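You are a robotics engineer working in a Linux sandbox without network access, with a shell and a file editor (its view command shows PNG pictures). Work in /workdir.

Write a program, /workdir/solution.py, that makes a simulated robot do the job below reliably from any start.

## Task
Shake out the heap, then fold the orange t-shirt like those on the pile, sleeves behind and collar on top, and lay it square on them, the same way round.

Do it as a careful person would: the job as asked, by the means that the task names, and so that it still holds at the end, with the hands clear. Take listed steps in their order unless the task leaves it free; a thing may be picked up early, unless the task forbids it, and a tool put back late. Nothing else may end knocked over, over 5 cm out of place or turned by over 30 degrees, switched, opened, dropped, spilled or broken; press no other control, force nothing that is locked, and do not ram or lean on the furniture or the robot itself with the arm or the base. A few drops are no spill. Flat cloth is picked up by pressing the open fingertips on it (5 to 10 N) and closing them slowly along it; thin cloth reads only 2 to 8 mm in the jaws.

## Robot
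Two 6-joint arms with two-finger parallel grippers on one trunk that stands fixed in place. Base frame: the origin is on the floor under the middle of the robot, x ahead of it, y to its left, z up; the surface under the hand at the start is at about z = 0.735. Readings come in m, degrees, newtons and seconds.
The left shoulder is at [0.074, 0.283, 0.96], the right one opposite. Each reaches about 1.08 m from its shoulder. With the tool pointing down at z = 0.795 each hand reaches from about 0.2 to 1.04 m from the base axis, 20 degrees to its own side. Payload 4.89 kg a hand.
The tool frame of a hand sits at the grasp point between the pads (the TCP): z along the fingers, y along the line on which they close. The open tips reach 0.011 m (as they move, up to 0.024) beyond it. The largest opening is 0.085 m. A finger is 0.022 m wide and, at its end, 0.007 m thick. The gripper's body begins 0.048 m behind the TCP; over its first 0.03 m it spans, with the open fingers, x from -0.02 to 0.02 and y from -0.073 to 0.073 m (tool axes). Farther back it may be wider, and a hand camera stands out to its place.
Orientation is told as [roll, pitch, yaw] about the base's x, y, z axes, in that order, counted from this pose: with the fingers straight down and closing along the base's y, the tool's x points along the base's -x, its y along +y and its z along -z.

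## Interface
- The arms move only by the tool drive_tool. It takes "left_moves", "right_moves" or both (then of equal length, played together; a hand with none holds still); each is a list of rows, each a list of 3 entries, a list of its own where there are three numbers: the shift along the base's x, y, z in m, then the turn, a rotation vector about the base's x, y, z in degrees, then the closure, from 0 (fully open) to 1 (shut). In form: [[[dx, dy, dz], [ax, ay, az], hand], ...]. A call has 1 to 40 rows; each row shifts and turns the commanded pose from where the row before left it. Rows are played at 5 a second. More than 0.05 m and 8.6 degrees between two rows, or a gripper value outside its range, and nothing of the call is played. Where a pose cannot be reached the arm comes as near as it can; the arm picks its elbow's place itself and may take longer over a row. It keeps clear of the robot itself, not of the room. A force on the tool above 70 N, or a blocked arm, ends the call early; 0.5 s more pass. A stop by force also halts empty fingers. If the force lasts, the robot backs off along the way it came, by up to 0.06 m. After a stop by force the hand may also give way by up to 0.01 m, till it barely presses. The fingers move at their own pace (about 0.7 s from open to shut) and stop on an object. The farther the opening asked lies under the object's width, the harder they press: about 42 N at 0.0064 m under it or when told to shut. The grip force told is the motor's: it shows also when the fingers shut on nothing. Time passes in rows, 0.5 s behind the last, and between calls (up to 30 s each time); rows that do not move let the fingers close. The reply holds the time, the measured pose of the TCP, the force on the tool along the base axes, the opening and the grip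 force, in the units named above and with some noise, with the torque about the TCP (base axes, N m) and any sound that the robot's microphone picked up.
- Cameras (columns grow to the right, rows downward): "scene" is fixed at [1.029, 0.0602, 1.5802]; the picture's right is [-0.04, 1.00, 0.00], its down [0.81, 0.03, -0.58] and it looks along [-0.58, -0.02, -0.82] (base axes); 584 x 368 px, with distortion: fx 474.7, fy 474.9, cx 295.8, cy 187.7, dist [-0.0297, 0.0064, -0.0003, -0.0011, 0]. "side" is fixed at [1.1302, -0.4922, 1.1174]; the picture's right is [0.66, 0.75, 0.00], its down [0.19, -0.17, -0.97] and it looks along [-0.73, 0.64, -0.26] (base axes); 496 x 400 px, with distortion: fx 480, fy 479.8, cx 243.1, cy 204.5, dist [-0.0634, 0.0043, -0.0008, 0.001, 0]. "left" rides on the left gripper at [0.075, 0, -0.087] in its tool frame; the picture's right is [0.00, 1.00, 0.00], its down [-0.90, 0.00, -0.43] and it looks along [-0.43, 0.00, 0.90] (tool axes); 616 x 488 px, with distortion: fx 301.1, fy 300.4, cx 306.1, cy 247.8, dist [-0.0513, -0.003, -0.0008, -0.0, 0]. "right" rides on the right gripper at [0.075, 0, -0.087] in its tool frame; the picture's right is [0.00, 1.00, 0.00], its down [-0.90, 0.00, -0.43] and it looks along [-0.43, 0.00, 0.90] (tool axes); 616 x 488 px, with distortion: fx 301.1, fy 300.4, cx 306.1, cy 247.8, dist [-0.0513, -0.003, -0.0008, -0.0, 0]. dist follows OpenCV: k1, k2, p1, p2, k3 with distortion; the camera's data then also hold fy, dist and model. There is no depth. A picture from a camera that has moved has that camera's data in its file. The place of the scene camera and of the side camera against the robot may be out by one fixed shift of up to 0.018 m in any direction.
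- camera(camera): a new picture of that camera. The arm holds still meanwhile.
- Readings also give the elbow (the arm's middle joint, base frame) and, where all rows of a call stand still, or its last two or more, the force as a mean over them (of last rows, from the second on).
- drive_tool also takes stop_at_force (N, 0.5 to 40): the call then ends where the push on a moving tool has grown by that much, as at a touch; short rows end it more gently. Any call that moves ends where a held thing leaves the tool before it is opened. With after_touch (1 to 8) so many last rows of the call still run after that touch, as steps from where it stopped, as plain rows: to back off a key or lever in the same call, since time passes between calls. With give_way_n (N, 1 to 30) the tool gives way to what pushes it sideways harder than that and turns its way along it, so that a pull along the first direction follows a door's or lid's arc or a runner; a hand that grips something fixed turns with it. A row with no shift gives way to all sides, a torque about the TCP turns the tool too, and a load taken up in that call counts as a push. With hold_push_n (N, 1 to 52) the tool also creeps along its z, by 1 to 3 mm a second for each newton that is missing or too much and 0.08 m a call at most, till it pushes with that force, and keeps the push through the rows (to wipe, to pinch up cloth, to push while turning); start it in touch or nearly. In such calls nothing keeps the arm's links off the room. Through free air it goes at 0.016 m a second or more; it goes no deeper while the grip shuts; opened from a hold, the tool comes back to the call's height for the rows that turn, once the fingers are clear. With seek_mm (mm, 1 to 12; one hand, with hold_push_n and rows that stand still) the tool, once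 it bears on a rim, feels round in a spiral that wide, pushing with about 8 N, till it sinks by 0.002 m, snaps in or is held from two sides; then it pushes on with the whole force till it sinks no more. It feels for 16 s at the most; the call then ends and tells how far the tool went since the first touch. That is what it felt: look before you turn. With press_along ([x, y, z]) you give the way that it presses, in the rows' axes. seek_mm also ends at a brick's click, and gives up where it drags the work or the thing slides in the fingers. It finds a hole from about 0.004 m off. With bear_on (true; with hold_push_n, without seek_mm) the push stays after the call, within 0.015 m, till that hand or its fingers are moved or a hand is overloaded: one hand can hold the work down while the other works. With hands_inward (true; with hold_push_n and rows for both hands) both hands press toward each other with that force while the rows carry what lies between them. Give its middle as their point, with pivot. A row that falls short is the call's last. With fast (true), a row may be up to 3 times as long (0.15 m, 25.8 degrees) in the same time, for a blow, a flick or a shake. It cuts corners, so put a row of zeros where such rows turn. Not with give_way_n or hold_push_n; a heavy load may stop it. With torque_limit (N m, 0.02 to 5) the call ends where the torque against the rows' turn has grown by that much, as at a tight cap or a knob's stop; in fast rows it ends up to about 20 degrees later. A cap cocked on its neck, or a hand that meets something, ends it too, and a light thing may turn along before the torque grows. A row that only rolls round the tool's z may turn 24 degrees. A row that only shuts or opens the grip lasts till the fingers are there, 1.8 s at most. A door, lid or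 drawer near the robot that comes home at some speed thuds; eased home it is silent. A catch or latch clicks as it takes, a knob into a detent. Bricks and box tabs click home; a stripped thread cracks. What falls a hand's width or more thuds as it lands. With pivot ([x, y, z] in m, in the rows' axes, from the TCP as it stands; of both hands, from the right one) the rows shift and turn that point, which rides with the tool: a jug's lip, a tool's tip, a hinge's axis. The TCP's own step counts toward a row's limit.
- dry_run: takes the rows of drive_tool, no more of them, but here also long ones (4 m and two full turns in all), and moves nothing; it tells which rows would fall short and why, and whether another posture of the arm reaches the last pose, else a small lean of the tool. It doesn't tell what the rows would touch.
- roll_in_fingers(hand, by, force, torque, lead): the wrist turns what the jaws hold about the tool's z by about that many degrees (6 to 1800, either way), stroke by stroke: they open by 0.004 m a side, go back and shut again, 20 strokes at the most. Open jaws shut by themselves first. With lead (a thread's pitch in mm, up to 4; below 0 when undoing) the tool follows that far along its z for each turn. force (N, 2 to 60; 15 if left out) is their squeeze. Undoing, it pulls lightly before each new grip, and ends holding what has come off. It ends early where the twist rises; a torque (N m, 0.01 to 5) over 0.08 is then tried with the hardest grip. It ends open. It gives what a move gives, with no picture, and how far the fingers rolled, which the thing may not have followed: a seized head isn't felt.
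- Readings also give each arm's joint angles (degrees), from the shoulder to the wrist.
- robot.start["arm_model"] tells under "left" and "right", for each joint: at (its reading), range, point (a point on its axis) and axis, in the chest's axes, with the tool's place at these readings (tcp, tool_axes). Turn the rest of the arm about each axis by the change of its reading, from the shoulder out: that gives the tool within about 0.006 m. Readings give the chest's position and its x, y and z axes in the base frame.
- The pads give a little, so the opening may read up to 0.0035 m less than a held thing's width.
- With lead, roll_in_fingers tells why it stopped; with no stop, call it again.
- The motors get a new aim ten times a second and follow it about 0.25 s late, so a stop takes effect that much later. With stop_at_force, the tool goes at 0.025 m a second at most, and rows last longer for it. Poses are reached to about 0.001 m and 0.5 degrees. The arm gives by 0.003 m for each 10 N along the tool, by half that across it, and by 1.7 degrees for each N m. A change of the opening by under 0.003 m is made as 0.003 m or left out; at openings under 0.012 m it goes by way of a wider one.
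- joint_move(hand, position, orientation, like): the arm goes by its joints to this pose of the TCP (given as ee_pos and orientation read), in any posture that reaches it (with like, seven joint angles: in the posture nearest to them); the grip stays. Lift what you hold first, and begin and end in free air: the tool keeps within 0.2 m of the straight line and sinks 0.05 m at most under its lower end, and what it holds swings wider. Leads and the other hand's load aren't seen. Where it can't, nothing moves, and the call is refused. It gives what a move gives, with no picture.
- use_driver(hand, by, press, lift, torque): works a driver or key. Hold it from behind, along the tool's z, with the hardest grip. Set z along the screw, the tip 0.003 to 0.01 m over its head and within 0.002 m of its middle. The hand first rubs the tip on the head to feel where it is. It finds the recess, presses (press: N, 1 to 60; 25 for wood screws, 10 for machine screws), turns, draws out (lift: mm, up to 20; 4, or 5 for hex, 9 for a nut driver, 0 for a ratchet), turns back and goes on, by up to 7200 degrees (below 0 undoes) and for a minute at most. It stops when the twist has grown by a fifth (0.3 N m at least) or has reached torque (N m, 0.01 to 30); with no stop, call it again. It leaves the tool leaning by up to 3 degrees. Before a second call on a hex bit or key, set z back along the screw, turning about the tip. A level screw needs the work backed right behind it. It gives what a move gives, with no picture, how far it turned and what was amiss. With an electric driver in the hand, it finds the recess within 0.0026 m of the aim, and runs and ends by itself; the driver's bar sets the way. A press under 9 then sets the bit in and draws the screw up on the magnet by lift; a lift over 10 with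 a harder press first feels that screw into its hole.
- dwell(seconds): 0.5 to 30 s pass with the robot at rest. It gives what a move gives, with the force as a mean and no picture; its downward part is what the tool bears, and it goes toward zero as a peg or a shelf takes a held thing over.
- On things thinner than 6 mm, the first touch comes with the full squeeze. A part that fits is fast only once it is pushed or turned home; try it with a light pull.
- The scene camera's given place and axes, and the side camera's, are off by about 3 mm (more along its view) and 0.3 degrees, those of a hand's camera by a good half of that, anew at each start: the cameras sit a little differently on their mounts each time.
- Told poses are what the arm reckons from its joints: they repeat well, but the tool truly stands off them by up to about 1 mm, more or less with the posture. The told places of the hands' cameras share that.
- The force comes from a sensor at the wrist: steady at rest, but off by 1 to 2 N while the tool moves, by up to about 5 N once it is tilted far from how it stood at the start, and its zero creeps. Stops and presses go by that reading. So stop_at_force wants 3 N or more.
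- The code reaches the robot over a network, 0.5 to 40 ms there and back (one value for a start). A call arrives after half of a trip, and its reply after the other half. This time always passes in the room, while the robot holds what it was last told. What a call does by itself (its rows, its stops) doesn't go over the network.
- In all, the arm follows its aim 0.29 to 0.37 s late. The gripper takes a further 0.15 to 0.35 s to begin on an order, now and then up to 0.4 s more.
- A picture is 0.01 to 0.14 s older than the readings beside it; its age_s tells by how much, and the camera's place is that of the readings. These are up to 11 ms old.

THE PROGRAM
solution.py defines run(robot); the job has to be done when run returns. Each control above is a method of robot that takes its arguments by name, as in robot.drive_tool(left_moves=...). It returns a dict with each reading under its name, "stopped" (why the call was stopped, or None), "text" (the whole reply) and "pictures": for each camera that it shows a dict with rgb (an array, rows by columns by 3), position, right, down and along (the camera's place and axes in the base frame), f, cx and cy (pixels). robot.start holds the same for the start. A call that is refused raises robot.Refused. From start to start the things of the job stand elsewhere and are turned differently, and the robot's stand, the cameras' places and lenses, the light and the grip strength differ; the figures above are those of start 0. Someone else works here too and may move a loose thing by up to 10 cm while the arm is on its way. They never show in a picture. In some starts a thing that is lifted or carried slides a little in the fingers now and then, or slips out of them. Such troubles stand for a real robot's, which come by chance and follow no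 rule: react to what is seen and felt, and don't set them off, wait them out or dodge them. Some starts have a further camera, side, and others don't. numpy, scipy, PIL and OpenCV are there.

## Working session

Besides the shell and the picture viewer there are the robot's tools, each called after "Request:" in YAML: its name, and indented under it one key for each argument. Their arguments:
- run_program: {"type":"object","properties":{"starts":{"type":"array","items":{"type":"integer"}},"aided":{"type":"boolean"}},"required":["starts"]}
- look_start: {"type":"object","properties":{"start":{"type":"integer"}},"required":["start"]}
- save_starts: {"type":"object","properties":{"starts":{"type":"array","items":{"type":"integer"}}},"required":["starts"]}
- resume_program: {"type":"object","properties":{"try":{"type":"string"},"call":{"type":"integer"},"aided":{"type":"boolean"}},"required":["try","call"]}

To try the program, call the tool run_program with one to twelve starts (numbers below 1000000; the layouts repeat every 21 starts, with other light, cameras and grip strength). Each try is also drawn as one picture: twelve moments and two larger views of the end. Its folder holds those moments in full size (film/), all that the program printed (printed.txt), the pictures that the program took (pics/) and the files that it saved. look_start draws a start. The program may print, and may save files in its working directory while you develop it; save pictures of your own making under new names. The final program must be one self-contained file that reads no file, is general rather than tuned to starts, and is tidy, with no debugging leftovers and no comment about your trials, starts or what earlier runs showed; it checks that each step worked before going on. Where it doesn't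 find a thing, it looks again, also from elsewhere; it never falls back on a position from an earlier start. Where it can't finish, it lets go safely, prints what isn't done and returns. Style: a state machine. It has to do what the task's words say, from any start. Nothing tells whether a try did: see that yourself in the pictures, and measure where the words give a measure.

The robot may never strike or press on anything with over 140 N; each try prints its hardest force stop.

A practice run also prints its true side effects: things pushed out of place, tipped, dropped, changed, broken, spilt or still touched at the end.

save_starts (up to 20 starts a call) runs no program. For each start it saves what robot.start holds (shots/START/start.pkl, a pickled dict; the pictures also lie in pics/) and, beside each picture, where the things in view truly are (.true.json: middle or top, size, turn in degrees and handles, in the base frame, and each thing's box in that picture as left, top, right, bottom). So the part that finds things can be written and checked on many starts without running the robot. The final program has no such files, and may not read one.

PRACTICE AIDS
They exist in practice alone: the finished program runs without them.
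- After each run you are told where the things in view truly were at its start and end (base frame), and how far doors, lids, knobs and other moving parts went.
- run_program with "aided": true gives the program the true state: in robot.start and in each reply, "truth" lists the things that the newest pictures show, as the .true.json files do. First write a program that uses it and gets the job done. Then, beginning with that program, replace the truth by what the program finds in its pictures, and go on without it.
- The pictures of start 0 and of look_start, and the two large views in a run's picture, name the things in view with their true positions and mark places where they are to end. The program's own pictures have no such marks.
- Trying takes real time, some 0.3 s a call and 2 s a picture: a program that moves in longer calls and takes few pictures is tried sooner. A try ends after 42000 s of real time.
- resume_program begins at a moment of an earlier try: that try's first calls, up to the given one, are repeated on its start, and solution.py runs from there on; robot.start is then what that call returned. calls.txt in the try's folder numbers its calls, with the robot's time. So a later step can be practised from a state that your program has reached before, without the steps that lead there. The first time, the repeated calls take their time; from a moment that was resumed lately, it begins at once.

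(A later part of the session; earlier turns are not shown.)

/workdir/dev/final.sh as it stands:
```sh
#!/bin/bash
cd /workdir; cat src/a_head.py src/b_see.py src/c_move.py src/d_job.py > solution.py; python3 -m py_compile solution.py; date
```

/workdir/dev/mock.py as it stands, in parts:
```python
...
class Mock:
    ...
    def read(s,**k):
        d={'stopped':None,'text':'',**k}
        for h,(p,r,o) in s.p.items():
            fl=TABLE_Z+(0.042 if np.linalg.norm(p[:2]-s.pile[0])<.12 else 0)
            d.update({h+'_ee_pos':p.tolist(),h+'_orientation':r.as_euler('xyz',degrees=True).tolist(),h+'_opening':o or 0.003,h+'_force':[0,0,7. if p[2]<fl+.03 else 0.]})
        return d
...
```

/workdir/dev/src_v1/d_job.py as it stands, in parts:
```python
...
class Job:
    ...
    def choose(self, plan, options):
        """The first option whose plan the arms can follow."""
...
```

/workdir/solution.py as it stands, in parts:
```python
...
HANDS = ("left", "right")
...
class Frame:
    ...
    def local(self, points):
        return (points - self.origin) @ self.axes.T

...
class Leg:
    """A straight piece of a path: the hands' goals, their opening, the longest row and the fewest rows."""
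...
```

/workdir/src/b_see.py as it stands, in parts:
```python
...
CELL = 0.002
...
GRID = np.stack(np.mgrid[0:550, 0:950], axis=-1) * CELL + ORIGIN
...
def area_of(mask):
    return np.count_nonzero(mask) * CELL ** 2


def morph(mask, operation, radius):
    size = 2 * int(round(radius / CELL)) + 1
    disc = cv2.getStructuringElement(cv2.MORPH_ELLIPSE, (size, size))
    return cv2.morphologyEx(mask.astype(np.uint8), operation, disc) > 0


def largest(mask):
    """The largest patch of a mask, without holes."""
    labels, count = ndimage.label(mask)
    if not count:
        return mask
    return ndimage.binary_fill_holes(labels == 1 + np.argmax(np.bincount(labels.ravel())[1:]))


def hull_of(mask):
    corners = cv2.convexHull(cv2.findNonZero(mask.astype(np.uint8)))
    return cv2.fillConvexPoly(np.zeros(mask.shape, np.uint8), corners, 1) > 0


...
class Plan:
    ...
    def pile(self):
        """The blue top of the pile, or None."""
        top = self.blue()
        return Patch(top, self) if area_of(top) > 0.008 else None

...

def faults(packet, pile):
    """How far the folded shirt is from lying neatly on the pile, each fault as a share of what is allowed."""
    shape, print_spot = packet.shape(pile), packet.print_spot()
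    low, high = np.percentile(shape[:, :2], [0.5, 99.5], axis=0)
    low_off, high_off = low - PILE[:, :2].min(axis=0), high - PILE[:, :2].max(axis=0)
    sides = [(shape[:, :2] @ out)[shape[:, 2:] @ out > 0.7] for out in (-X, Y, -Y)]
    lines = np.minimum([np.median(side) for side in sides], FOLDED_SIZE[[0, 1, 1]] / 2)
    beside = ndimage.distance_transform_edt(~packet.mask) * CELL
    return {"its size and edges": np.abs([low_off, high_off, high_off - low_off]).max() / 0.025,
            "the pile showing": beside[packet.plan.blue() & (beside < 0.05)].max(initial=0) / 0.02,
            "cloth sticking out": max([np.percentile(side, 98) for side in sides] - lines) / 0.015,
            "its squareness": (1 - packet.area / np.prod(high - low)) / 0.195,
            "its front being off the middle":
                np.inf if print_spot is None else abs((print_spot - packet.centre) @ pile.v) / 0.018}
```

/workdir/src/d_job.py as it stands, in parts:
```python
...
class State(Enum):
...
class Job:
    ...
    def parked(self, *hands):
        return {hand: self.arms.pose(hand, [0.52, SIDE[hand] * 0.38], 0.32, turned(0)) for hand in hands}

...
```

```bash
cd /workdir; cat src/c_move.py
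```

```text
# ---------------------------------------------------------------- moving

SHOULDER = {"left": np.array([0.06, 0.42, 0.96]), "right": np.array([0.06, -0.42, 0.96])}
SIDE = {"left": 1, "right": -1}
TIP = 0.024                                  # how far the shut fingertips reach beyond the TCP
CAMERA = np.array([-0.075, 0, 0.087 + TIP])  # from the fingertips, with the fingers pointing down
LEANS = np.stack(np.mgrid[-60:61:2, -60:61:2], axis=-1).reshape(-1, 2).astype(float)


class Trouble(Exception):
    """A step did not go as planned."""


class OutOfReach(Trouble):
    """A move was not begun, as the arms cannot make it."""


def other(hand):
    return HANDS[1 - HANDS.index(hand)]


def leaning(lean):
    """The turn that points the fingers from straight down toward `lean`, by its length in degrees."""
    lean = np.asarray(lean, float)
    return Rotation.from_rotvec(np.stack([lean[..., 1], -lean[..., 0], 0 * lean[..., 0]], -1), degrees=True)


def turned(yaw, lean=(0, 0)):
    return leaning(lean) * Rotation.from_euler("z", yaw, degrees=True)


def leans(easy=(0, 0), barred=(0, 0)):
    """Extra leans, the least first: toward `easy` they count little, and none goes toward `barred`."""
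    allowed = LEANS[LEANS @ np.asarray(barred) < 1]
    cost = np.sum(allowed ** 2, axis=1) - 0.85 * np.maximum(allowed @ np.asarray(easy), 0) ** 2
    return allowed[np.argsort(cost, kind="stable")]


def leans_along(way, most):
    """Extra leans, the least first, all along one line."""
    return np.outer(sorted(range(-most, most + 1, 2), key=abs), way)


def closing_yaw(way, near):
    """The yaw, within a quarter turn of `near`, at which the fingers close along `way`."""
    return near + wrapped(heading(way) - 90 - near, 180)


def finger_reach(opening):
    """How far the fingertips reach beyond the TCP at an opening."""
    return np.sqrt(0.0571 ** 2 - (opening / 2 - 0.0052) ** 2) - 0.0322


@dataclass
class Leg:
    """A straight piece of a path: the hands' goals, their opening, the longest row and the fewest rows."""
    poses: dict = field(default_factory=dict)
    opening: float = None
    step: float = 0.048
    rows: int = 1


@dataclass
class Pinch:
    """Where and how one hand takes up flat cloth; `place` is the TCP's with the open tips on it."""
    hand: str
    spot: np.ndarray
    yaw: float
    opening: float
    place: np.ndarray
    turn: Rotation


def over(pinches, height):
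    poses = {p.hand: (p.place + p.turn.apply([0, 0, height]), p.turn) for p in pinches}
    return Leg(poses, opening=pinches[0].opening)


def approach(pinches):
    return [over(pinches, 0.16), over(pinches, 0.07)]


class Arms:
    """Both arms, driven along legs."""

    def __init__(self, robot):
        self.robot, self.reading = robot, robot.start
        self.aim = {hand: self.measured(hand) for hand in HANDS}
        self.opening = {hand: self.reading[hand + "_opening"] for hand in HANDS}
        self.holding = []       # the pinches by which cloth is held
        self.wall_y = -np.inf   # the arms stay to the left of this

    def measured(self, hand):
        turn = Rotation.from_euler("xyz", self.reading[hand + "_orientation"], degrees=True)
        return np.array(self.reading[hand + "_ee_pos"], float), turn

    def tip(self, hand):
        place, turn = self.aim[hand]
        return place - turn.apply([0, 0, TIP])

    def has_cloth(self, hand):
        return self.reading[hand + "_opening"] > 0.0008

    def in_reach(self, hand, tip, turn):
        """Whether the arm is neither stretched out, nor folded onto its own base, nor at the wall."""
        fingers = turn.apply([0, 0, -1])
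        wrist = tip - (TIP + 0.242) * fingers - SHOULDER[hand]
        radius = np.linalg.norm(wrist[..., :2], axis=-1)
        angle = np.arctan2(wrist[..., 1], wrist[..., 0]) + SIDE[hand] * np.arcsin(0.133 / np.maximum(radius, 0.14))
        out = np.stack([np.cos(angle), np.sin(angle), 0 * angle], axis=-1)
        link = np.cross(np.cross([0, 0, 1], out), fingers)
        forearm_end = wrist + 0.1 * link / np.linalg.norm(link, axis=-1, keepdims=True)
        forearm_out = np.sum(forearm_end * out, axis=-1)
        rightmost = np.minimum(SHOULDER[hand][1] + np.minimum(forearm_out * out[..., 1], wrist[..., 1]) - 0.085,
                               (tip + turn.apply(CAMERA))[..., 1] - 0.04)
        return ((np.hypot(forearm_out, forearm_end[..., 2]) < 0.803) & (radius > 0.275)
                & (fingers[..., 2] < -0.45) & (rightmost > self.wall_y))

    def pose(self, hand, spot, height, turn, extra=leans()):
        """The TCP's place and turn with the shut fingertips over a spot, leaning more only where reach demands."""
        tip = np.array([*spot, TABLE_Z + height])
        if not self.in_reach(hand, tip, turn):
            turns = leaning(extra) * turn
            good = np.flatnonzero(self.in_reach(hand, tip, turns))
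            if not len(good):
                raise OutOfReach(f"the {hand} hand cannot reach {np.round(tip, 2)}")
            turn = turns[int(good[0])]
        return tip + turn.apply([0, 0, TIP]), turn

    def pinch(self, hand, spot, yaw, opening, floor=0.0, tilt=(0, 0)):
        """A pinch on cloth that lies `floor` above the table; the hand leans only so that both tips touch."""
        turn = self.pose(hand, spot, floor + 0.03, turned(yaw, tilt), leans_along(direction(yaw), 30))[1]
        up = turn.apply([0, 0, 1])
        clearance = finger_reach(opening) * up[2] + 0.011 * np.linalg.norm(up[:2]) - 0.001
        place = np.array([*(spot + 0.012 * up[:2]), TABLE_Z + floor + clearance])
        return Pinch(hand, np.array(spot), yaw, opening, place, turn)

    def shifted(self, hands, shift):
        return {hand: (self.aim[hand][0] + shift, self.aim[hand][1]) for hand in hands}

    def rows(self, legs, whole=False):
        """The rows for each hand that the legs move, and the aims and openings after them."""
        hands = [hand for hand in HANDS if any(hand in leg.poses for leg in legs)]
        aim, opening, rows = dict(self.aim), dict(self.opening), {hand: [] for hand in hands}
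        for leg in legs:
            goal = {**aim, **leg.poses}
            shifts = {hand: goal[hand][0] - aim[hand][0] for hand in hands}
            turns = {hand: (goal[hand][1] * aim[hand][1].inv()).as_rotvec(degrees=True) for hand in hands}
            count = 1 if whole else int(np.ceil(max(
                leg.rows, *(np.linalg.norm(shift) / leg.step for shift in shifts.values()),
                *(np.linalg.norm(turn) / 8.4 for turn in turns.values()))))
            for hand in hands:
                if leg.opening is not None and hand in leg.poses:
                    opening[hand] = leg.opening
                closure = float(np.clip(1 - opening[hand] / OPEN, 0, 1))
                rows[hand] += [[(shifts[hand] / count).tolist(), (turns[hand] / count).tolist(), closure]] * count
            aim = goal
        return rows, aim, opening

    def can(self, legs):
        """Whether the arms can follow the legs without meeting the robot or their limits."""
        rows = self.rows(legs, whole=True)[0]
        return "fall short" not in self.robot.dry_run(**{hand + "_moves": rows[hand] for hand in rows})["text"]

    def choose(self, plan, options):
        """The first option whose legs, given by `plan`, the arms can follow."""
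        for option in options:
            with suppress(Trouble):
                if self.can(plan(option)):
                    return option
        raise OutOfReach("the arms cannot make the move")

    def go(self, *legs, **options):
        """Follow the legs; lost cloth, or an early end other than an asked-for touch, is trouble."""
        rows, aim, opening = self.rows(legs)
        for first in range(0, len(next(iter(rows.values()))), 40):
            moves = {hand + "_moves": rows[hand][first:first + 40] for hand in rows}
            self.reading = self.robot.drive_tool(**moves, **options)
            stopped = self.reading["stopped"] or ("out of reach" in self.reading["text"] and "out of reach")
            if stopped:
                break
        measured = {hand: self.measured(hand) for hand in HANDS}
        leeway = 0.03 if "fast" in options else 0.012
        astray = any(distance(measured[hand][0], aim[hand][0]) > leeway for hand in HANDS)
        self.aim, self.opening = measured if stopped or astray else aim, opening
        self.check_hold()
        if (stopped or astray) and "stop_at_force" not in options:
            raise Trouble(f"a move fell short ({stopped or 'a hand is off its aim'})")

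    def check_hold(self):
        for p in self.holding:
            if not self.has_cloth(p.hand):
                raise Trouble(f"the {p.hand} hand holds no cloth")

    def view(self, hand, z):
        picture = self.robot.camera(camera=hand)["pictures"][hand]
        return Plan(picture, z, self.opening[hand])

    def take(self, pinches):
        """From just above the cloth: press the open fingertips on it and close them along it."""
        hands = [p.hand for p in pinches]
        rest = {hand: self.reading[hand + "_force"][2] for hand in hands}
        self.go(over(pinches, 0.012), replace(over(pinches, 0.0), rows=2))
        for _ in range(5):
            push = {hand: self.reading[hand + "_force"][2] - rest[hand] for hand in hands}
            if all(5 < force < 10.5 for force in push.values()):
                break
            self.go(Leg({hand: self.shifted([hand], [0, 0, (push[hand] - 8) / 3200])[hand] for hand in hands}))
        wide = pinches[0].opening
        self.holding = pinches
        self.go(*(Leg(self.shifted(hands, [0, 0, finger_reach(opening) - finger_reach(wide)]), opening)
                  for opening in (np.linspace(wide, 0, 4)[1:] if wide > 0.045 else [0.0])), Leg())

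    def release(self, away=(0, 0), opening=0.024):
        """Open a little and rise off the cloth, drawing `away` from it."""
        hands, self.holding = [p.hand for p in self.holding], []
        self.go(Leg(self.shifted(hands, 0), opening=opening, rows=2), Leg(self.shifted(hands, [*away, 0.05])))
```

```bash
cd /workdir; sed -n 1,330p src/d_job.py
```

```text
# ---------------------------------------------------------------- the job

class State(Enum):
    SURVEY = auto()
    INSPECT = auto()
    SHAKE_OUT = auto()
    PULL_NEARER = auto()
    SPREAD = auto()
    FOLD_RIGHT = auto()
    FOLD_LEFT = auto()
    LOCATE_PILE = auto()
    FETCH_PILE = auto()
    STACK = auto()
    PAT = auto()
    CHECK = auto()
    SQUARE_UP = auto()
    RETURN_PILE = auto()
    TAKE_BACK = auto()
    RECOVER = auto()
    FINISH = auto()
    END = auto()


USUAL_TRIES = 12
TRIES = {State.INSPECT: 140, State.SHAKE_OUT: 40, State.SPREAD: 24, State.RECOVER: 20, State.TAKE_BACK: 4}
SAFELY_NEAT = 0.85  # the share of each limit that the folded shirt may use up while there are tries to spare
SQUARE_UP_ABOVE = (0.75, SAFELY_NEAT)  # the shares that call for squaring it up, a first and a second time

# The stages of folding: the shirt's outline, its least area, the largest error of the fit, and the step that follows.
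STAGES = ((STRIP, 0.058, 0.0065, State.LOCATE_PILE),
          (HALF_FOLDED, 0.093, 0.0065, State.FOLD_LEFT),
          (FLAT, 0.12, 0.004, State.FOLD_RIGHT))

# What remains to be done when the shirt is seen to need a step.
REMAINING = {State.SHAKE_OUT: "shaking the shirt out, folding it and laying it on the pile",
             State.SPREAD: "spreading the shirt, folding it and laying it on the pile",
             State.FOLD_RIGHT: "folding the shirt and laying it on the pile",
             State.FOLD_LEFT: "folding the shirt's left side behind, doubling it and laying it on the pile",
             State.LOCATE_PILE: "doubling the shirt and laying it on the pile",
             State.CHECK: "getting the shirt to lie neatly on the pile"}

SEARCH_SPOTS = np.array([(0.6, 0.15), (0.55, -0.35), (0.75, -0.1), (0.65, -0.6), (0.45, -0.05)])

FOLD_LINE = 0.216  # from the neck points to where the strip is doubled
GRIP_SPAN = 0.104  # between the pinches that double the strip: far enough in to hold the tucked sides too
GRIP_WIDTH = 0.06  # the cloth that each of these pinches gathers

# The lay on the pile: fingertips along it from its middle, above it, and the share of the hands' final lean.
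LAY_PATH = ((0.11, 0.235, 0), (0.105, 0.195, 0), (0.032, 0.135, 0.4), (-0.04, 0.07, 0.85), (-0.078, 0.03, 1),
            (-0.078, 0.03, 1), (-0.083, 0.09, 1))
LEAN_SHIFT = 0.00025  # how far the shirt comes to lie toward that lean, for each degree of it

# The pats along the middle of the folded shirt, for each opening: from the pile's middle, and above the pile.
PATS = {OPEN: ((-0.098, 0.011), (-0.055, 0.014), (-0.01, 0.014), (0.035, 0.014)),
        0.014: ((0.055, 0.01), (0.035, 0.01), (0.015, 0.01), (-0.02, 0.012), (-0.06, 0.012))}

# The nudges that square the shoulders: places along the pile; then fingertips across it, above it, and the longest row.
NUDGE_SPOTS = (0.075, 0.045)
NUDGE_PATH = ((0.128, 0.08, 0.048), (0.128, 0.003, 0.03), (0.088, 0.003, 0.012), (0.088, 0.003, 0.012),
              (0.12, 0.005, 0.015), (0.128, 0.08, 0.048))


class Job:
    """The state machine: each state is the method of that name, and returns the next state."""

    def __init__(self, robot):
        self.robot, self.arms = robot, Arms(robot)
        self.visits = Counter()
        self.remaining = REMAINING[State.SHAKE_OUT]
        self.hem_x = self.lane_y = None     # where the open shirt is to lie
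        self.hem_y = None                   # where its hem lies while it is being turned round
        self.where = SEARCH_SPOTS[0]        # where to look for the shirt first
        self.shirt = self.fit = None        # the shirt as last seen, and the shape laid on it
        self.pile = self.pile_home = None   # the pile as last seen, and as it stood if it has been fetched
        self.doubted = False                # whether the last pick was broken off for a second look
        self.hem_is_next = False            # whether the shirt has been made ready to be spread by its hem
        self.shakes = 0

    def run(self, state=State.SURVEY):
        while state is not State.END:
            self.visits[state] += 1
            if self.visits[state] > TRIES.get(state, USUAL_TRIES):
                print(f"{state.name} has been tried too often; giving up.")
                state = State.FINISH
            try:
                state = getattr(self, state.name.lower())()
            except (Trouble, self.robot.Refused) as trouble:
                print(f"{state.name}: {trouble}.")
                state = State.END if state is State.FINISH else State.RECOVER
        print(f"Not done: {self.remaining}." if self.remaining else "The shirt lies folded on the pile.")
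        if self.pile_home:
            print("Not done: sliding the pile back to where it stood.")

    # ---- looking

    def look_pose(self, hand, spot, height):
        """A pose that has a spot in the middle of the picture's free part, or as near to that as reach allows."""
        toward_middle = unit([0.6, -0.1 * SIDE[hand]] - spot)
        tilts = sorted(range(-39, 46, 3), key=lambda tilt: abs(tilt + 12))
        for shift, tilt in product(np.arange(0, 0.6, 0.04), tilts):
            ahead = height * np.mean(np.tan(np.radians([tilt - 14, tilt + 32])))
            camera = np.array([*(spot + shift * toward_middle - ahead * X), TABLE_Z + height])
            turn = leaning(tilt * X)
            tip = camera - turn.apply(CAMERA)
            if self.arms.in_reach(hand, tip, turn):
                return self.arms.pose(hand, tip[:2], tip[2] - TABLE_Z, turn)
        raise OutOfReach(f"the {hand} camera cannot be brought over {np.round(spot, 2)}")

    def parked(self, *hands):
        return {hand: self.arms.pose(hand, [0.52, SIDE[hand] * 0.38], 0.32, turned(0)) for hand in hands}

    def travel(self, poses):
        """Open the hands and take them to poses, clear of the table and of each other; the rest is parked."""
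        arms = self.arms

        def rise(hands, upright=False):
            turns = {hand: arms.aim[hand][1] for hand in hands if arms.tip(hand)[2] < TABLE_Z + 0.13}
            if upright:
                turns = {hand: turned(turn.as_euler("xyz", degrees=True)[2]) for hand, turn in turns.items()}
            return Leg({hand: arms.pose(hand, arms.tip(hand)[:2], 0.14, turn) for hand, turn in turns.items()})

        park = {hand: Leg(self.parked(hand), OPEN) for hand in HANDS}
        goal = Leg({**self.parked(*HANDS), **poses}, OPEN)
        ways = [[rise(HANDS)], [rise(HANDS, True)]]
        for first, upright in product(HANDS, (False, True)):
            second = other(first)
            ways += [[rise(HANDS, upright), park[first], park[second]],
                     [rise([first], upright), park[first], rise([second]), park[second]]]
        arms.go(*arms.choose(lambda way: way + [goal], ways), goal)

    def look_at(self, spot, height, z):
        hand = "left" if spot[1] > -0.08 else "right"
        self.travel({hand: self.look_pose(hand, spot, height)})
        return self.arms.view(hand, z)

    def find(self, thing, spot, height, z):
        """The whole outline of a thing from above; where it is not at the spot, look from other places."""
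        spots, found = [spot, *SEARCH_SPOTS], []
        while spots and len(found) < 3:
            patch = thing(self.look_at(spots.pop(0), height, z))
            if patch and patch.whole:
                return patch
            if patch:
                found.append(patch)
                spots.insert(0, patch.outline.min(axis=0) / 2 + patch.outline.max(axis=0) / 2 + 0.02 * X)
            height = 0.64
        if not found:
            raise Trouble(f"the {thing.__name__} is not to be seen")
        return max(found, key=lambda patch: patch.area)

    def find_pile(self, spot):
        fit = fit_whole(self.find(Plan.pile, spot, 0.42, PILE_RIM_Z), PILE)
        if fit.error > 0.005:
            raise Trouble("the pile's outline is not clear")
        self.pile = fit

    def follow_pile(self):
        """With the doubled strip hanging before the pile: whether the pile is found elsewhere than thought."""
        plans = [self.arms.view(hand, PILE_RIM_Z) for hand in HANDS]
        if not any(plan.blue().any() for plan in plans):
            raise Trouble("the pile is no longer to be seen")
        pile = fit_hidden_pile(plans, self.pile)
        moved = distance(pile.origin, self.pile.origin) > 0.012 or abs(pile.u @ self.pile.v) > 0.1
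        if moved:
            self.pile = pile
        return moved

    def on_pile(self, points, margin=0.0):
        return np.all(np.abs(self.pile.local(points)) < FOLDED_SIZE / 2 + margin, axis=-1)

    def shirt_on_pile(self):
        return area_of(self.on_pile(self.shirt.points, -0.02)) > 0.003

    def next_on_table(self):
        """The step that the shirt needs where it lies on the table."""
        shirt, print_spot = self.shirt, self.shirt.print_spot()
        for shape, least_area, most_error, state in STAGES:
            self.fit = fit = fit_whole(shirt, shape, print_spot)
            if (print_spot is not None and shirt.area > least_area and abs(heading(fit.u)) < 20
                    and fit.error < most_error * (1 + 0.03 * self.shakes)):
                return state
        may_spread = self.hem_is_next or (self.shakes and print_spot is None)
        return State.SPREAD if may_spread and fit_hem(shirt) else State.SHAKE_OUT

    def corners_to_shake_by(self):
        """The sleeves of a fairly open shirt, else the two corners that lie farthest apart; the left hand's first.

        If the shirt already lies stretched between those, the corner that is farthest aside replaces one in turn.
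        """
        def left_first(pair):
            return sorted(pair, key=lambda corner: -corner @ direction(60))

        corners = [corner for corner in self.shirt.corners() if not self.on_pile(corner, 0.045)]
        if len(corners) < 2:
            raise Trouble("the shirt has no free corners")
        if self.shirt.area > 0.11 and self.fit.error < 0.012 and self.shakes % 4:
            return left_first(min(corners, key=lambda corner: distance(corner, self.fit.at(-0.05, side * 0.24)))
                              for side in (1, -1))
        ends = left_first(max(combinations(corners, 2), key=lambda pair: distance(*pair)))
        aside = np.abs((corners - ends[0]) @ left_of(unit(ends[1] - ends[0])))
        if distance(*ends) < 0.42 or aside.max() < 0.1:
            return ends
        free = corners[np.argmax(aside)]
        ends = [end for end in ends if distance(end, free) > 0.18]
        return left_first([ends[self.shakes % len(ends)], free])

    # ---- handling

    def pick(self, plan, options):
        """Take the shirt by the first option whose pinches and legs, given by `plan`, the arms can follow."""
        arms = self.arms

        def rehearsal(way):
            pinches, legs = plan(way[0])
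            if any(self.on_pile(p.spot, 0.03) for p in pinches):
                raise OutOfReach("the pile is in the way")
            return way[1] + approach(pinches) + [over(pinches, 0.003)] + legs

        option, detour = arms.choose(rehearsal, product(options, ([], [Leg(self.parked(*HANDS))])))
        pinches = plan(option)[0]
        arms.go(*detour, *approach(pinches))
        self.doubted = not self.doubted and not all(
            arms.view(p.hand, SHIRT_RIM_Z).confirms(self.shirt, p.spot) for p in pinches)
        if self.doubted:
            raise Trouble("the shirt seems to have been moved")
        arms.take(pinches)
        return option

    def pick_and_move(self, plan, options):
        option = self.pick(plan, options)
        self.arms.go(*plan(option)[1])
        return option

    def corner_pinch(self, hand, corner, near_yaw, twist):
        """A pinch that closes from a corner of the shirt into the cloth; its depth changes after each trouble."""
        way = self.shirt.inward(corner)
        depth = 0.012 + 0.004 * (self.visits[State.RECOVER] % 3)
        return self.arms.pinch(hand, corner + depth * way, closing_yaw(way, near_yaw) + twist, 0.042)

    def carried(self, pinches, middle, height, turn, span, **leg):
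        """Both pinches at a height, `span` apart around a middle, turned together from how they lay."""
        across = span / 2 * direction(heading(pinches[0].spot - pinches[1].spot) + turn)
        return Leg({p.hand: self.arms.pose(p.hand, middle + sign * across, height, turned(p.yaw + turn), leans(X))
                    for p, sign in zip(pinches, (1, -1))}, **leg)

    def hoist(self, pinches, middle, height, turn, span):
        """Legs that raise both pinches and bring them round to hang the shirt over a middle."""
        start = (pinches[0].spot + pinches[1].spot) / 2
        lying = distance(pinches[0].spot, pinches[1].spot)
        return [self.carried(pinches, start + (middle - start) * share, height * rise, turn * share,
                             lying + (span - lying) * share)
                for share, rise in ((0, 0.25), (0.3, 0.55), (0.65, 0.85), (1, 1))]

    def by_the_hem(self, spots, sideways):
        """Pinches on the hem's corners, and legs that hang the shirt and lay it out along the lane.

        Where the hands would have to cross for that, they swap corners and lay it `sideways` by so many degrees.
        """
        left, right = spots[::-1] if sideways else spots
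        swing, span = wrapped(heading(left - right) - 90), distance(left, right) - 0.002
        if abs(swing) > 115:
            raise OutOfReach("the arms would cross")
        if sideways:
            stops = [(np.array([self.hem_x + 0.22, self.hem_y + aside]), height, share * sideways - swing)
                     for aside, height, share in (
                         (0.26, 0.47, 0.6), (0.26, 0.41, 0.6), (0.24, 0.25, 0.65), (0.04, 0.04, 1), (0, 0.02, 1))]
        else:
            stops = [(np.array([self.hem_x + ahead, self.lane_y]), height, -swing) for ahead, height in (
                (0.48, 0.47), (0.47, 0.41), (0.32, 0.27), (0.06, 0.04), (0.02, 0.02))]
        yaws = [closing_yaw(left_of(left - right), -stops[-1][2] / 2 - SIDE[hand] * 20) for hand in HANDS]
        pinches = [self.arms.pinch(*each, 0.03) for each in zip(HANDS, (left, right), yaws)]
        lay_out = [self.carried(pinches, *stop, span) for stop in stops[1:]]
        return pinches, self.hoist(pinches, *stops[0], span) + [Leg(rows=3)] + lay_out

    def fold_under(self, side, offsets, lifts, pull):
        """Lift the shirt along a fold line so that its side hangs, and lay it down on that side.

        The line's offsets from the shirt's middle and its lifts are given for the shoulder and for the hem.
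        """
        fit, shirt, arms = self.fit, self.shirt, self.arms
        out, lifts = side * fit.v, np.array(lifts)
        shoulder = shirt.rim(fit.near(0, 0) - 0.06 * fit.u + offsets[0] * out, fit.u) - 0.014 * fit.u
        corner = fit.near(-SHIRT_LENGTH, side * SHIRT_WIDTH / 2)
        hem = shirt.rim(corner - (SHIRT_WIDTH / 2 - offsets[1]) * out + 0.05 * fit.u, -fit.u) + 0.015 * fit.u

        def plan(option):
            roll, far = option
            pinches = [arms.pinch(hand, spot, heading(fit.u), 0.035)
                       for hand, spot in ((far, shoulder), (other(far), hem))]

            def held(inward, heights, share, step):
                rolled = leaning(-share * roll * out)
                return Leg({p.hand: arms.pose(p.hand, p.spot - shift * out, height, rolled * p.turn, leans(fit.u))
                            for p, shift, height in zip(pinches, inward, heights)}, step=step)

            return pinches, [held(0.3 * lifts, 0.5 * lifts, 0.3, 0.04), held(0.95 * lifts, lifts, 0.7, 0.04), Leg(),
                             held((0.07, 0.06), (0.09, 0.08), 0.85, 0.03), held((0.01, 0.01), (0.03, 0.03), 1, 0.03),
                             held((-pull, -pull), (0.016, 0.014), 1, 0.03)]

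        nearer = sorted(HANDS, key=lambda hand: distance(shoulder + 0.05 * out, SHOULDER[hand][:2]))
        self.pick_and_move(plan, product((35, 25, 12), nearer))
        arms.release(0.022 * out)
        self.where = fit.at(-SHIRT_LENGTH / 2, 0)

    def abreast(self, spot, u, height, tilts, lean=0, across=GRIP_SPAN / 2 + 0.003, **leg):
        """A hand on either side of a spot, by default keeping the doubled strip taut; they lean alike along `u`."""
        extra, holds = leans_along(u, 40), {}
        for hand, tilt in zip(HANDS, tilts):
            out = SIDE[hand] * left_of(u)
            place = spot + across * out
            turn = leaning(lean * u) * turned(heading(u) - SIDE[hand] * 90, (2 - tilt) * out)
            extra = extra[self.arms.in_reach(hand, np.array([*place, TABLE_Z + height]), leaning(extra) * turn)]
            if not len(extra):
                raise OutOfReach(f"the {hand} hand cannot reach {np.round(place, 2)}")
            holds[hand] = place, turn
        return Leg({hand: self.arms.pose(hand, place, height, leaning(extra[0]) * turn)
                    for hand, (place, turn) in holds.items()}, **leg)

    def lay_postures(self):
        """The hands' final lean along the pile and the tilt of each toward the other, the most upright first.

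        The nearer the pile is to the robot, the more they have to lean to keep off its shoulder.
        """
        least = np.clip(500 * (self.pile.at(-0.09, 0.05)[0] - 0.335), -32, 0)
        return list(product(np.arange(least, -41, -8), ((12, 12), (20, 12), (28, 8), (24, 22))))

    def lay(self, posture, margin=0.0):
        """Legs that lay the doubled strip on the pile, open and rise; a margin rehearses them with less room."""
```

```bash
cd /workdir; sed -n 330,640p src/d_job.py
```

```text
        """Legs that lay the doubled strip on the pile, open and rise; a margin rehearses them with less room."""
        lean, tilts = posture
        legs = [self.abreast(self.pile.at(along - LEAN_SHIFT * lean - share * margin, 0), self.pile.u,
                             PILE_HEIGHT + height, np.array(tilts) - 100 * margin, share * lean, step=0.03)
                for along, height, share in LAY_PATH]
        legs[-2].opening, legs[-2].rows = 0.035, 2
        return legs

    def slide_pile(self, goal):
        """Slide the pile to a frame, with the open right fingers low against one of its long sides.

        It follows the fingers only while it is pushed square to that side, so the way is a gentle curve.
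        """
        pile, arms = self.pile, self.arms
        start = Frame(pile.origin, pile.v * np.sign(pile.local(goal.origin)[1]))
        ahead, aside = start.local(goal.origin)
        aside = np.clip(aside, -1.2 * ahead ** 2, 1.2 * ahead ** 2)
        turn = np.clip(wrapped(heading(goal.u) - heading(pile.u)), -120 * ahead, 120 * ahead)
        curve = CubicHermiteSpline([0, 1], [start.origin, start.at(ahead, aside)],
                                   [ahead * start.u, ahead * direction(heading(start.u) + turn)])
        yaw = closing_yaw(pile.u, heading(-start.u))

        def behind(share, gap, height=0.0035, step=0.048):
            push = unit(curve(share, 1))
            p = arms.pinch("right", curve(share) - (FOLDED_SIZE[1] / 2 + 0.004 + gap) * push,
                           yaw + wrapped(heading(push) - heading(start.u)), OPEN, height, 18 * push)
            return Leg({"right": (p.place, p.turn)}, step=step)

        self.travel(behind(0, 0.035, 0.16).poses)
        arms.go(behind(0, 0.035, step=0.03), behind(0, 0, step=0.015),
                *(behind(share, 0, step=0.02) for share in np.linspace(0, 1, 9)[1:]),
                behind(1, 0.03), behind(1, 0.04, 0.16))

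    def put_down(self):
        """Let go of whatever is held: on the spot if the hands are low, else back where it was taken."""
        arms = self.arms
        pinches, arms.holding = arms.holding, []
        if not pinches:
            return
        hands = [p.hand for p in pinches]
        height = min(arms.tip(hand)[2] for hand in hands) - TABLE_Z
        if height > 0.1:
            back = [replace(over(pinches, lift), opening=None) for lift in (max(height - 0.1, 0.03), 0.03)]
            with suppress(Trouble):
                arms.go(*arms.choose(list, (back, back[1:], [Leg(arms.shifted(hands, [0, 0, 0.08 - height]))])))
        arms.holding = pinches
        arms.release(opening=0.04)

    # ---- states

    def survey(self):
        """Find the table's edges, the pile and the heap, and choose a free lane for folding."""
        arms = self.arms
        self.travel({"left": self.look_pose("left", np.array([0.53, 0.15]), 0.6),
                     "right": self.look_pose("right", np.array([0.44, -0.35]), 0.6)})
        left, right = (arms.view(hand, TABLE_Z) for hand in HANDS)
        sightings = [shirt for shirt in (left.shirt(), right.shirt()) if shirt]
        if sightings:
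            self.where = max(sightings, key=lambda shirt: shirt.area).centre
        pile = arms.view("right", PILE_RIM_Z).pile()
        self.pile = fit_whole(pile, PILE) if pile and pile.whole else None
        if not self.pile or self.pile.error > 0.003:
            self.find_pile(pile.centre if pile else SEARCH_SPOTS[1])
        covered = np.any([shirt.mask for shirt in sightings] + [self.on_pile(GRID, 0.03)], axis=0)
        near_edge = right.table_edge(0, (-0.5, 0.1), (0.55, 0.12), covered)
        left_edge = left.table_edge(1, (0.42, 0.8), (0.1, 0.75), covered)
        arms.wall_y = right.table_edge(1, (0.4, 0.7), (self.pile.origin[1] - 0.12, -1.08), covered)
        self.hem_x = max(near_edge + 0.035, 0.34)
        self.hem_y = min(-0.02, left_edge - SHIRT_LENGTH)
        self.lane_y = max(min(0.0, left_edge - 0.26), self.pile.patch.outline[:, 1].max() + 0.28)
        return State.INSPECT

    def inspect(self):
        """Look at the shirt and tell from its outline what it needs next."""
        self.shirt = self.find(Plan.shirt, self.where, 0.6 if self.shakes else 0.42, SHIRT_RIM_Z)
        self.where = self.shirt.centre
        state = State.CHECK if self.shirt_on_pile() else self.next_on_table()
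        self.remaining = REMAINING[state]
        return State.RETURN_PILE if self.pile_home and state not in (State.LOCATE_PILE, State.CHECK) else state

    def shake_out(self):
        """Take the heap by two corners, stretch it, shake it and draw it over the table."""
        arms, corners = self.arms, self.corners_to_shake_by()
        near_x = max(self.hem_x, 0.38)
        hang_x = near_x + 0.13

        def turn(pinches):
            return wrapped(90 - heading(pinches[0].spot - pinches[1].spot))

        def plan(twists):
            near_yaw = (heading(corners[0] - corners[1]) - 90) / 2
            pinches = [self.corner_pinch(hand, corner, near_yaw, twist)
                       for hand, corner, twist in zip(HANDS, corners, twists)]
            slack_span = max(distance(*corners) - 0.024, 0.25)
            return pinches, self.hoist(pinches, np.array([hang_x, self.lane_y]), 0.52, turn(pinches), slack_span)

        def held(x, height, span, **leg):
            return self.carried(arms.holding, np.array([x, self.lane_y]), height, turn(arms.holding), span, **leg)

        try:
            self.pick_and_move(plan, [(0, 0), (25, 0), (-25, 0), (0, 180), (180, 0)])
        except OutOfReach:
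            return State.PULL_NEARER
        arms.go(held(hang_x, 0.52, 0.62, step=0.02), stop_at_force=4)
        span = arms.tip("left")[1] - arms.tip("right")[1] - 0.015
        arms.go(*(held(hang_x + swing, 0.52, span, step=0.15) for swing in (0, 0.09, -0.05, 0.09, -0.05, 0)), fast=True)
        arms.go(held(near_x, 0.44, span), Leg(rows=2), held(near_x, 0.38, span), held(near_x + 0.33, 0.04, span - 0.01))
        arms.release()
        self.shakes, self.hem_is_next = self.shakes + 1, True
        self.where = np.array([near_x + 0.22, self.lane_y])
        return State.INSPECT

    def pull_nearer(self):
        """One hand cannot reach its corner: the other hand draws that corner toward it."""
        corners = dict(zip(HANDS, self.corners_to_shake_by()))
        far = max(HANDS, key=lambda hand: distance(corners[hand], SHOULDER[hand][:2]))
        hand, start = other(far), corners[far]
        way = np.array([self.hem_x + 0.22, self.lane_y + SIDE[far] * 0.2]) - start
        goal = start + unit(way) * min(np.linalg.norm(way), 0.3)

        def plan(twist):
            p = self.corner_pinch(hand, start, 0, twist)
            stops = ((p.spot, 0.06), ((p.spot + goal) / 2, 0.12), (goal, 0.025))
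            return [p], [Leg({hand: self.arms.pose(hand, spot, height, p.turn)}) for spot, height in stops]

        self.travel({})
        self.pick_and_move(plan, (0, 25, -25, 180))
        self.arms.release()
        self.where = (goal + corners[hand]) / 2
        return State.INSPECT

    def spread(self):
        """Hang the shirt by its hem corners and draw it over the table, front up and collar away."""
        shirt, hem = self.shirt, fit_hem(self.shirt)
        back_up = shirt.print_spot() is None and hem.local(shirt.rim(hem.at(-0.4, 0), hem.u))[0] > -0.075
        within = [hem.near(-SHIRT_LENGTH, side * SHIRT_WIDTH / 2) - side * 0.011 * hem.v + 0.03 * hem.u
                  for side in ((-1, 1) if back_up else (1, -1))]
        spots = [shirt.rim(point, -hem.u) + 0.006 * hem.u for point in within]
        try:
            sideways = self.pick_and_move(lambda option: self.by_the_hem(spots, option), (0, -90, -70))
        except OutOfReach:
            return State.SHAKE_OUT
        self.arms.release(opening=0.04)
        self.hem_is_next = sideways != 0
        self.where = np.array([self.hem_x + SHIRT_LENGTH / 2, self.lane_y])
        return State.INSPECT

    def fold_right(self):
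        """Fold the right side with its sleeve behind."""
        self.fold_under(-1, offsets=(0.068, 0.077), lifts=(0.17, 0.12), pull=0.035)
        return State.INSPECT

    def fold_left(self):
        """Fold the left side with its sleeve behind, which leaves a strip."""
        self.fold_under(1, offsets=(0.074, 0.083), lifts=(0.145, 0.115), pull=0.008)
        return State.INSPECT

    def locate_pile(self):
        """Look at the pile afresh before laying the shirt on it."""
        self.find_pile(self.pile.origin)
        return State.STACK

    def fetch_pile(self):
        """Both hands cannot get over the pile: slide it next to the strip, for the time being."""
        pile = self.pile
        self.pile_home = self.pile_home or pile
        turn = np.clip(15 - heading(pile.u), -35, 35)
        chord = direction(heading(pile.v) + turn / 2)
        goal = pile.origin + chord * max(self.shirt.outline[:, 1].min() - 0.22 - pile.origin[1], 0.04) / chord[1]
        self.slide_pile(Frame(goal, direction(heading(pile.u) + turn)))
        self.find_pile(goal)
        return State.INSPECT

    def stack(self):
        """Lift the strip by its middle so that it hangs in two, and lay it on the pile, collar up."""
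        fit, arms = self.fit, self.arms
        outs = [SIDE[hand] * fit.v for hand in HANDS]
        middle = np.mean([self.shirt.rim(fit.near(0, 0) - FOLD_LINE * fit.u, out) for out in outs], axis=0)

        def lift(tilts):
            return [self.abreast(middle + 0.01 * fit.u, fit.u, 0.1, tilts), self.abreast(middle, fit.u, 0.29, tilts)]

        def plan(posture):
            pinches = [arms.pinch(hand, middle + GRIP_SPAN / 2 * out, heading(-out), GRIP_WIDTH, 0.0005, -tilt * out)
                       for hand, out, tilt in zip(HANDS, outs, posture[1])]
            return pinches, lift(posture[1]) + self.lay(posture, 0.012)

        try:
            posture = self.pick(plan, self.lay_postures())
        except OutOfReach:
            return State.FETCH_PILE
        arms.go(*lift(posture[1]))
        for _ in range(4):
            arms.go(self.lay(posture)[0], Leg(rows=2))
            if not self.follow_pile():
                break
            least_change = sorted(self.lay_postures(), key=lambda each: distance(each[1], posture[1]))
            posture = arms.choose(lambda each: self.lay(each, 0.012), least_change)
        legs = self.lay(posture)
        arms.go(*legs[:-2])
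        arms.holding, self.where = [], self.pile.origin
        arms.go(*legs[-2:])
        return State.PAT

    def pat(self):
        """Pat the folded shirt flat: with open fingers from its fold to its collar, and with narrow ones back."""
        pile, arms = self.pile, self.arms

        def above(along, height, step=0.048):
            height += PILE_HEIGHT + finger_reach(arms.opening["right"]) - TIP
            pose = arms.pose("right", pile.at(along, 0), height, turned(heading(pile.u)), leans_along(pile.u, 50))
            return Leg({"right": pose}, step=step)

        self.travel(above(-FOLDED_SIZE[0] / 2, 0.13).poses)
        for opening, spots in PATS.items():
            arms.go(Leg(arms.shifted(["right"], 0), opening))
            arms.go(*(leg for along, height in spots for leg in (
                above(along, 0.07), above(along, height, 0.025), Leg(), above(along, 0.07))))
        return State.INSPECT

    def check(self):
        """Measure the folded shirt against the pile under it."""
        self.shirt = self.find(Plan.shirt, self.pile.origin, 0.5, PACKET_RIM_Z)
        if not self.shirt.whole:
            raise Trouble("the shirt on the pile is not all in view")
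        worst, share = max(faults(self.shirt, self.pile).items(), key=lambda fault: fault[1])
        squarings = self.visits[State.SQUARE_UP]
        hangs_down = not self.on_pile(self.shirt.outline, 0.018).all()
        if squarings < len(SQUARE_UP_ABOVE) and SQUARE_UP_ABOVE[squarings] < share < 2 and not hangs_down:
            return State.SQUARE_UP
        if self.pile_home:
            return State.RETURN_PILE
        tries_to_spare = TRIES[State.TAKE_BACK] - self.visits[State.TAKE_BACK] > 1
        if share > (SAFELY_NEAT if tries_to_spare else 1):
            print(f"The folded shirt is not neat enough, going by {worst}.")
            return State.TAKE_BACK
        self.remaining = None
        return State.FINISH

    def square_up(self):
        """Nudge the folded shirt's sides in, from both at once, with shut fingers that just clear the pile.

        Should the print shift as well, the pile is taken to have slid along with it.
        """
        pile, arms = self.pile, self.arms

        def nudges(tilts):
            return [self.abreast(pile.at(along, 0), pile.u, PILE_HEIGHT + above, tilts, 0, across, opening=0, step=step)
                    for along in NUDGE_SPOTS for across, above, step in NUDGE_PATH]

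        self.travel({})
        with suppress(OutOfReach):
            arms.go(*nudges(arms.choose(nudges, ((10, 0), (20, 0), (28, 4), (20, 12)))))
        print_spot = self.find(Plan.shirt, pile.origin, 0.5, PACKET_RIM_Z).print_spot()
        if print_spot is not None:
            self.pile = Frame(pile.origin + print_spot - self.shirt.print_spot(), pile.u)
        return State.CHECK

    def return_pile(self):
        """Slide the pile back to where it stood, and follow it by the outline of what lies on top."""
        home, loaded = self.pile_home, self.shirt_on_pile()
        thing, z = (Plan.shirt, PACKET_RIM_Z) if loaded else (Plan.pile, PILE_RIM_Z)
        top = self.find(thing, self.pile.origin, 0.5, z).shape(self.pile)
        self.slide_pile(home)
        self.pile = Fit(self.find(thing, home.origin, 0.5, z), top, home.origin, home.u)
        if loaded:
            self.where = self.pile.origin
        if abs(self.pile.local(home.origin)[1]) < 0.02:
            self.pile_home = None
        return State.INSPECT

    def take_back(self):
        """Lift the shirt off the pile by a shoulder and draw it along the lane, to begin again."""
        arms, pile = self.arms, self.pile
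        inner = GRID[morph(self.shirt.mask, cv2.MORPH_ERODE, 0.012)]
        inner = inner[self.on_pile(inner, -0.035)]
        if not len(inner):
            return State.SHAKE_OUT
        p = arms.pinch("right", inner[np.argmax(inner @ (pile.u + pile.v))], heading(pile.u), 0.04, PILE_HEIGHT + 0.002)
        self.travel({})
        arms.go(*approach([p]))
        arms.take([p])
        middle, slant = np.array([self.hem_x + 0.26, self.lane_y]), np.array([0.18, 0.12])
        stops = ((p.spot, 0.35), (middle, 0.55), (middle + slant, 0.46), (middle - slant, 0.03))
        arms.go(*(Leg({p.hand: arms.pose(p.hand, spot, height, turned(p.yaw))}) for spot, height in stops))
        arms.release()
        self.visits = Counter({State.TAKE_BACK: self.visits[State.TAKE_BACK]})
        self.where, self.shakes, self.hem_is_next = middle, 1, False
        return State.INSPECT

    def recover(self):
        """After any trouble: put the shirt down and look again."""
        self.put_down()
        return State.INSPECT if self.lane_y is not None else State.SURVEY

    def finish(self):
        """Let go, put the pile back if it was fetched, and take the hands away."""
        self.put_down()
        if self.pile_home:
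            with suppress(Trouble):
                self.return_pile()
        self.travel({})
        return State.END


def run(robot):
    Job(robot).run()
```

```bash
cd /workdir; python3 - <<'E'
p='src/b_see.py'; s=open(p).read()
s=s.replace('''def faults(packet, pile):
''','''def collar_offset(packet, pile):
    """How far the neck's notch in the folded shirt's outline lies aside of its middle; 0 if the hem fills it."""
    across = (GRID - packet.centre) @ pile.v
    gap = hull_of(packet.mask) & ~packet.mask & (pile.local(GRID)[..., 0] > 0.06) & (np.abs(across) < 0.075)
    notch = largest(morph(gap, cv2.MORPH_OPEN, CELL))
    return abs(across[notch].mean()) if area_of(notch) > 0.0004 else 0.0


def faults(packet, pile):
''')
s=s.replace('''            "its front being off the middle":
''','''            "its collar being off the middle": collar_offset(packet, pile) / 0.025,
            "its front being off the middle":
''')
open(p,'w').write(s)
p='src/d_job.py'; s=open(p).read()
old='''        option, detour = arms.choose(rehearsal, product(options, ([], [Leg(self.parked(*HANDS))])))
'''
new='''        detours = [[], [Leg(self.parked(*HANDS))]]
        if self.visits[State.RECOVER] % 2:
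            detours.reverse()
        option, detour = arms.choose(rehearsal, product(options, detours))
'''
assert old in s
s=s.replace(old,new)
old='''        """Take the shirt by the first option whose pinches and legs, given by `plan`, the arms can follow."""
'''
new='''        """Take the shirt by the first option whose pinches and legs, given by `plan`, the arms can follow.

        The hands go there directly or by way of where they park; each trouble changes which is tried first.
        """
'''
assert old in s
s=s.replace(old,new)
open(p,'w').write(s)
E
dev/final.sh; awk 'length>120' solution.py; diff dev/final_061.py solution.py; time python3 dev/mock.py 2>&1 | cut -c1-170
```

```text
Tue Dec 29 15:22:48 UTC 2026
346a347,354
> def collar_offset(packet, pile):
>     """How far the neck's notch in the folded shirt's outline lies aside of its middle; 0 if the hem fills it."""
>     across = (GRID - packet.centre) @ pile.v
>     gap = hull_of(packet.mask) & ~packet.mask & (pile.local(GRID)[..., 0] > 0.06) & (np.abs(across) < 0.075)
>     notch = largest(morph(gap, cv2.MORPH_OPEN, CELL))
>     return abs(across[notch].mean()) if area_of(notch) > 0.0004 else 0.0
> 
> 
358a367
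>             "its collar being off the middle": collar_offset(packet, pile) / 0.025,
791c800,803
<         """Take the shirt by the first option whose pinches and legs, given by `plan`, the arms can follow."""
---
>         """Take the shirt by the first option whose pinches and legs, given by `plan`, the arms can follow.
> 
>         The hands go there directly or by way of where they park; each trouble changes which is tried first.
>         """
800c812,815
<         option, detour = arms.choose(rehearsal, product(options, ([], [Leg(self.parked(*HANDS))])))
---
>         detours = [[], [Leg(self.parked(*HANDS))]]
>         if self.visits[State.RECOVER] % 2:
>             detours.reverse()
>         option, detour = arms.choose(rehearsal, product(options, detours))
The shirt lies folded on the pile.
0 111 45 shake_out spread fold_right fold_left stack
The shirt lies folded on the pile.
1 110 45 shake_out spread fold_right fold_left stack
The shirt lies folded on the pile.
2 112 45 shake_out spread fold_right fold_left stack
The shirt lies folded on the pile.
3 110 45 shake_out spread fold_right fold_left stack
The shirt lies folded on the pile.
4 111 45 shake_out spread fold_right fold_left stack
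The shirt lies folded on the pile.
5 111 45 shake_out spread fold_right fold_left stack
The shirt lies folded on the pile.
6 110 45 shake_out spread fold_right fold_left stack
The shirt lies folded on the pile.
7 164 64 shake_out pull_nearer shake_out spread fold_right fold_left stack slide_pile stack slide_pile
The shirt lies folded on the pile.
8 112 45 shake_out spread fold_right fold_left stack
The shirt lies folded on the pile.
9 112 45 shake_out spread fold_right fold_left stack
The shirt lies folded on the pile.
10 114 46 shake_out spread fold_right fold_left stack
The shirt lies folded on the pile.
11 112 45 shake_out spread fold_right fold_left stack
The shirt lies folded on the pile.
12 113 45 shake_out spread fold_right fold_left stack
The shirt lies folded on the pile.
13 111 45 shake_out spread fold_right fold_left stack
The shirt lies folded on the pile.
14 111 45 shake_out spread fold_right fold_left stack
The shirt lies folded on the pile.
15 111 45 shake_out spread fold_right fold_left stack
The shirt lies folded on the pile.
16 111 45 shake_out spread fold_right fold_left stack
The shirt lies folded on the pile.
17 111 45 shake_out spread fold_right fold_left stack
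The shirt lies folded on the pile.
18 111 45 shake_out spread fold_right fold_left stack
The shirt lies folded on the pile.
19 111 45 shake_out spread fold_right fold_left stack
real	1m15.630s
user	1m12.547s
sys	0m2.657s
```

```bash
cd /workdir; cat dev/meas.py; cat dev/truth_piles.json | head -c 600; echo; ls runs | tail -15; df -h /workdir | tail -1; nproc; uptime
```

```text
# meas.py: measure the last overhead view of each run against the TRUE pile pose (typed in from the run replies)
exec(open('dev/t6.py').read().split("if __name__")[0])
import json,os,importlib.util
spec=importlib.util.spec_from_file_location('sol','/workdir/solution.py'); sol=importlib.util.module_from_spec(spec); sys.modules['sol']=sol; spec.loader.exec_module(sol)
T=json.load(open('dev/truth_piles.json'))
for r in sys.argv[1:]:
    x,y,a=T[r.split('start')[1]]
    fs=sorted(glob.glob(f'runs/{r}/pics/*.png'),key=lambda f:int(f.split('/')[-1].split('_')[0]))
    hand=[f for f in fs if f.endswith(('right.png','left.png'))][-1]
    s=sol.Plan(loadpic(hand),sol.PACKET_RIM_Z).shirt()
    F=sol.Frame((x,y),sol.direction(a+90))
    q=F.local(s.outline); lo,hi=q.min(0),q.max(0); h=np.array([0.110,0.0915]); lo[0]+=0.003; hi[0]+=0.003
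    f=sol.faults(s,F)
    print(r,'size',np.round((hi-lo)*1000),'d',np.round((hi-lo-2*h)*1000),'edges(+out) fold/right',np.round((-lo-h)*1000),'collar/left',np.round((hi-h)*1000),{k[:12]:round(float(v),2) for k,v in f.items()})
    pl=s.plan; im=show(pl,c=F.origin,R=0.16,S=400,lines=[np.array([F.at(a*h[0],b*h[1]) for a,b in ((1,1),(1,-1),(-1,-1),(-1,1))])]); cv2.putText(im,r.split("start")[1],(4,18),0,0.6,(255,255,255),2); globals().setdefault('ims',[]).append(im)
sheet(ims,4)
{"6320": [0.515, -0.377, -89], "6307": [0.591, -0.693, -104], "6302": [0.358, -0.414, -82], "6306": [0.371, -0.345, -74], "6317": [0.346, -0.361, -94], "6312": [0.439, -0.522, -65], "6314": [0.411, -0.433, -122], "6301": [0.414, -0.33, -68], "6311": [0.409, -0.495, -66], "6313": [0.418, -0.387, -66], "6316": [0.383, -0.368, -57], "6300": [0.527, -0.364, -86], "8417": [0.346, -0.361, -94], "8402": [0.358, -0.414, -82], "8407": [0.588, -0.692, -106], "8403": [0.452, -0.362, -85], "8404": [0.433, -0.364, -73], "8405": [0.441, -0.456, -117], "8408": [0.534, -0.225, -77], "8409": [0.527, -0.263, -1
060_start12605
061_start14702
061_start14705
061_start14707
061_start14708
061_start14710
061_start14711
061_start14712
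061_start14713
061_start14714
061_start14717
061_start14718
061_start14719
062_start14708
063_start14708
/dev/vda        252G  2.0G   80G   3% /
2
 15:24:03 up  1:00,  0 users,  load average: 0.84, 0.26, 0.09
```

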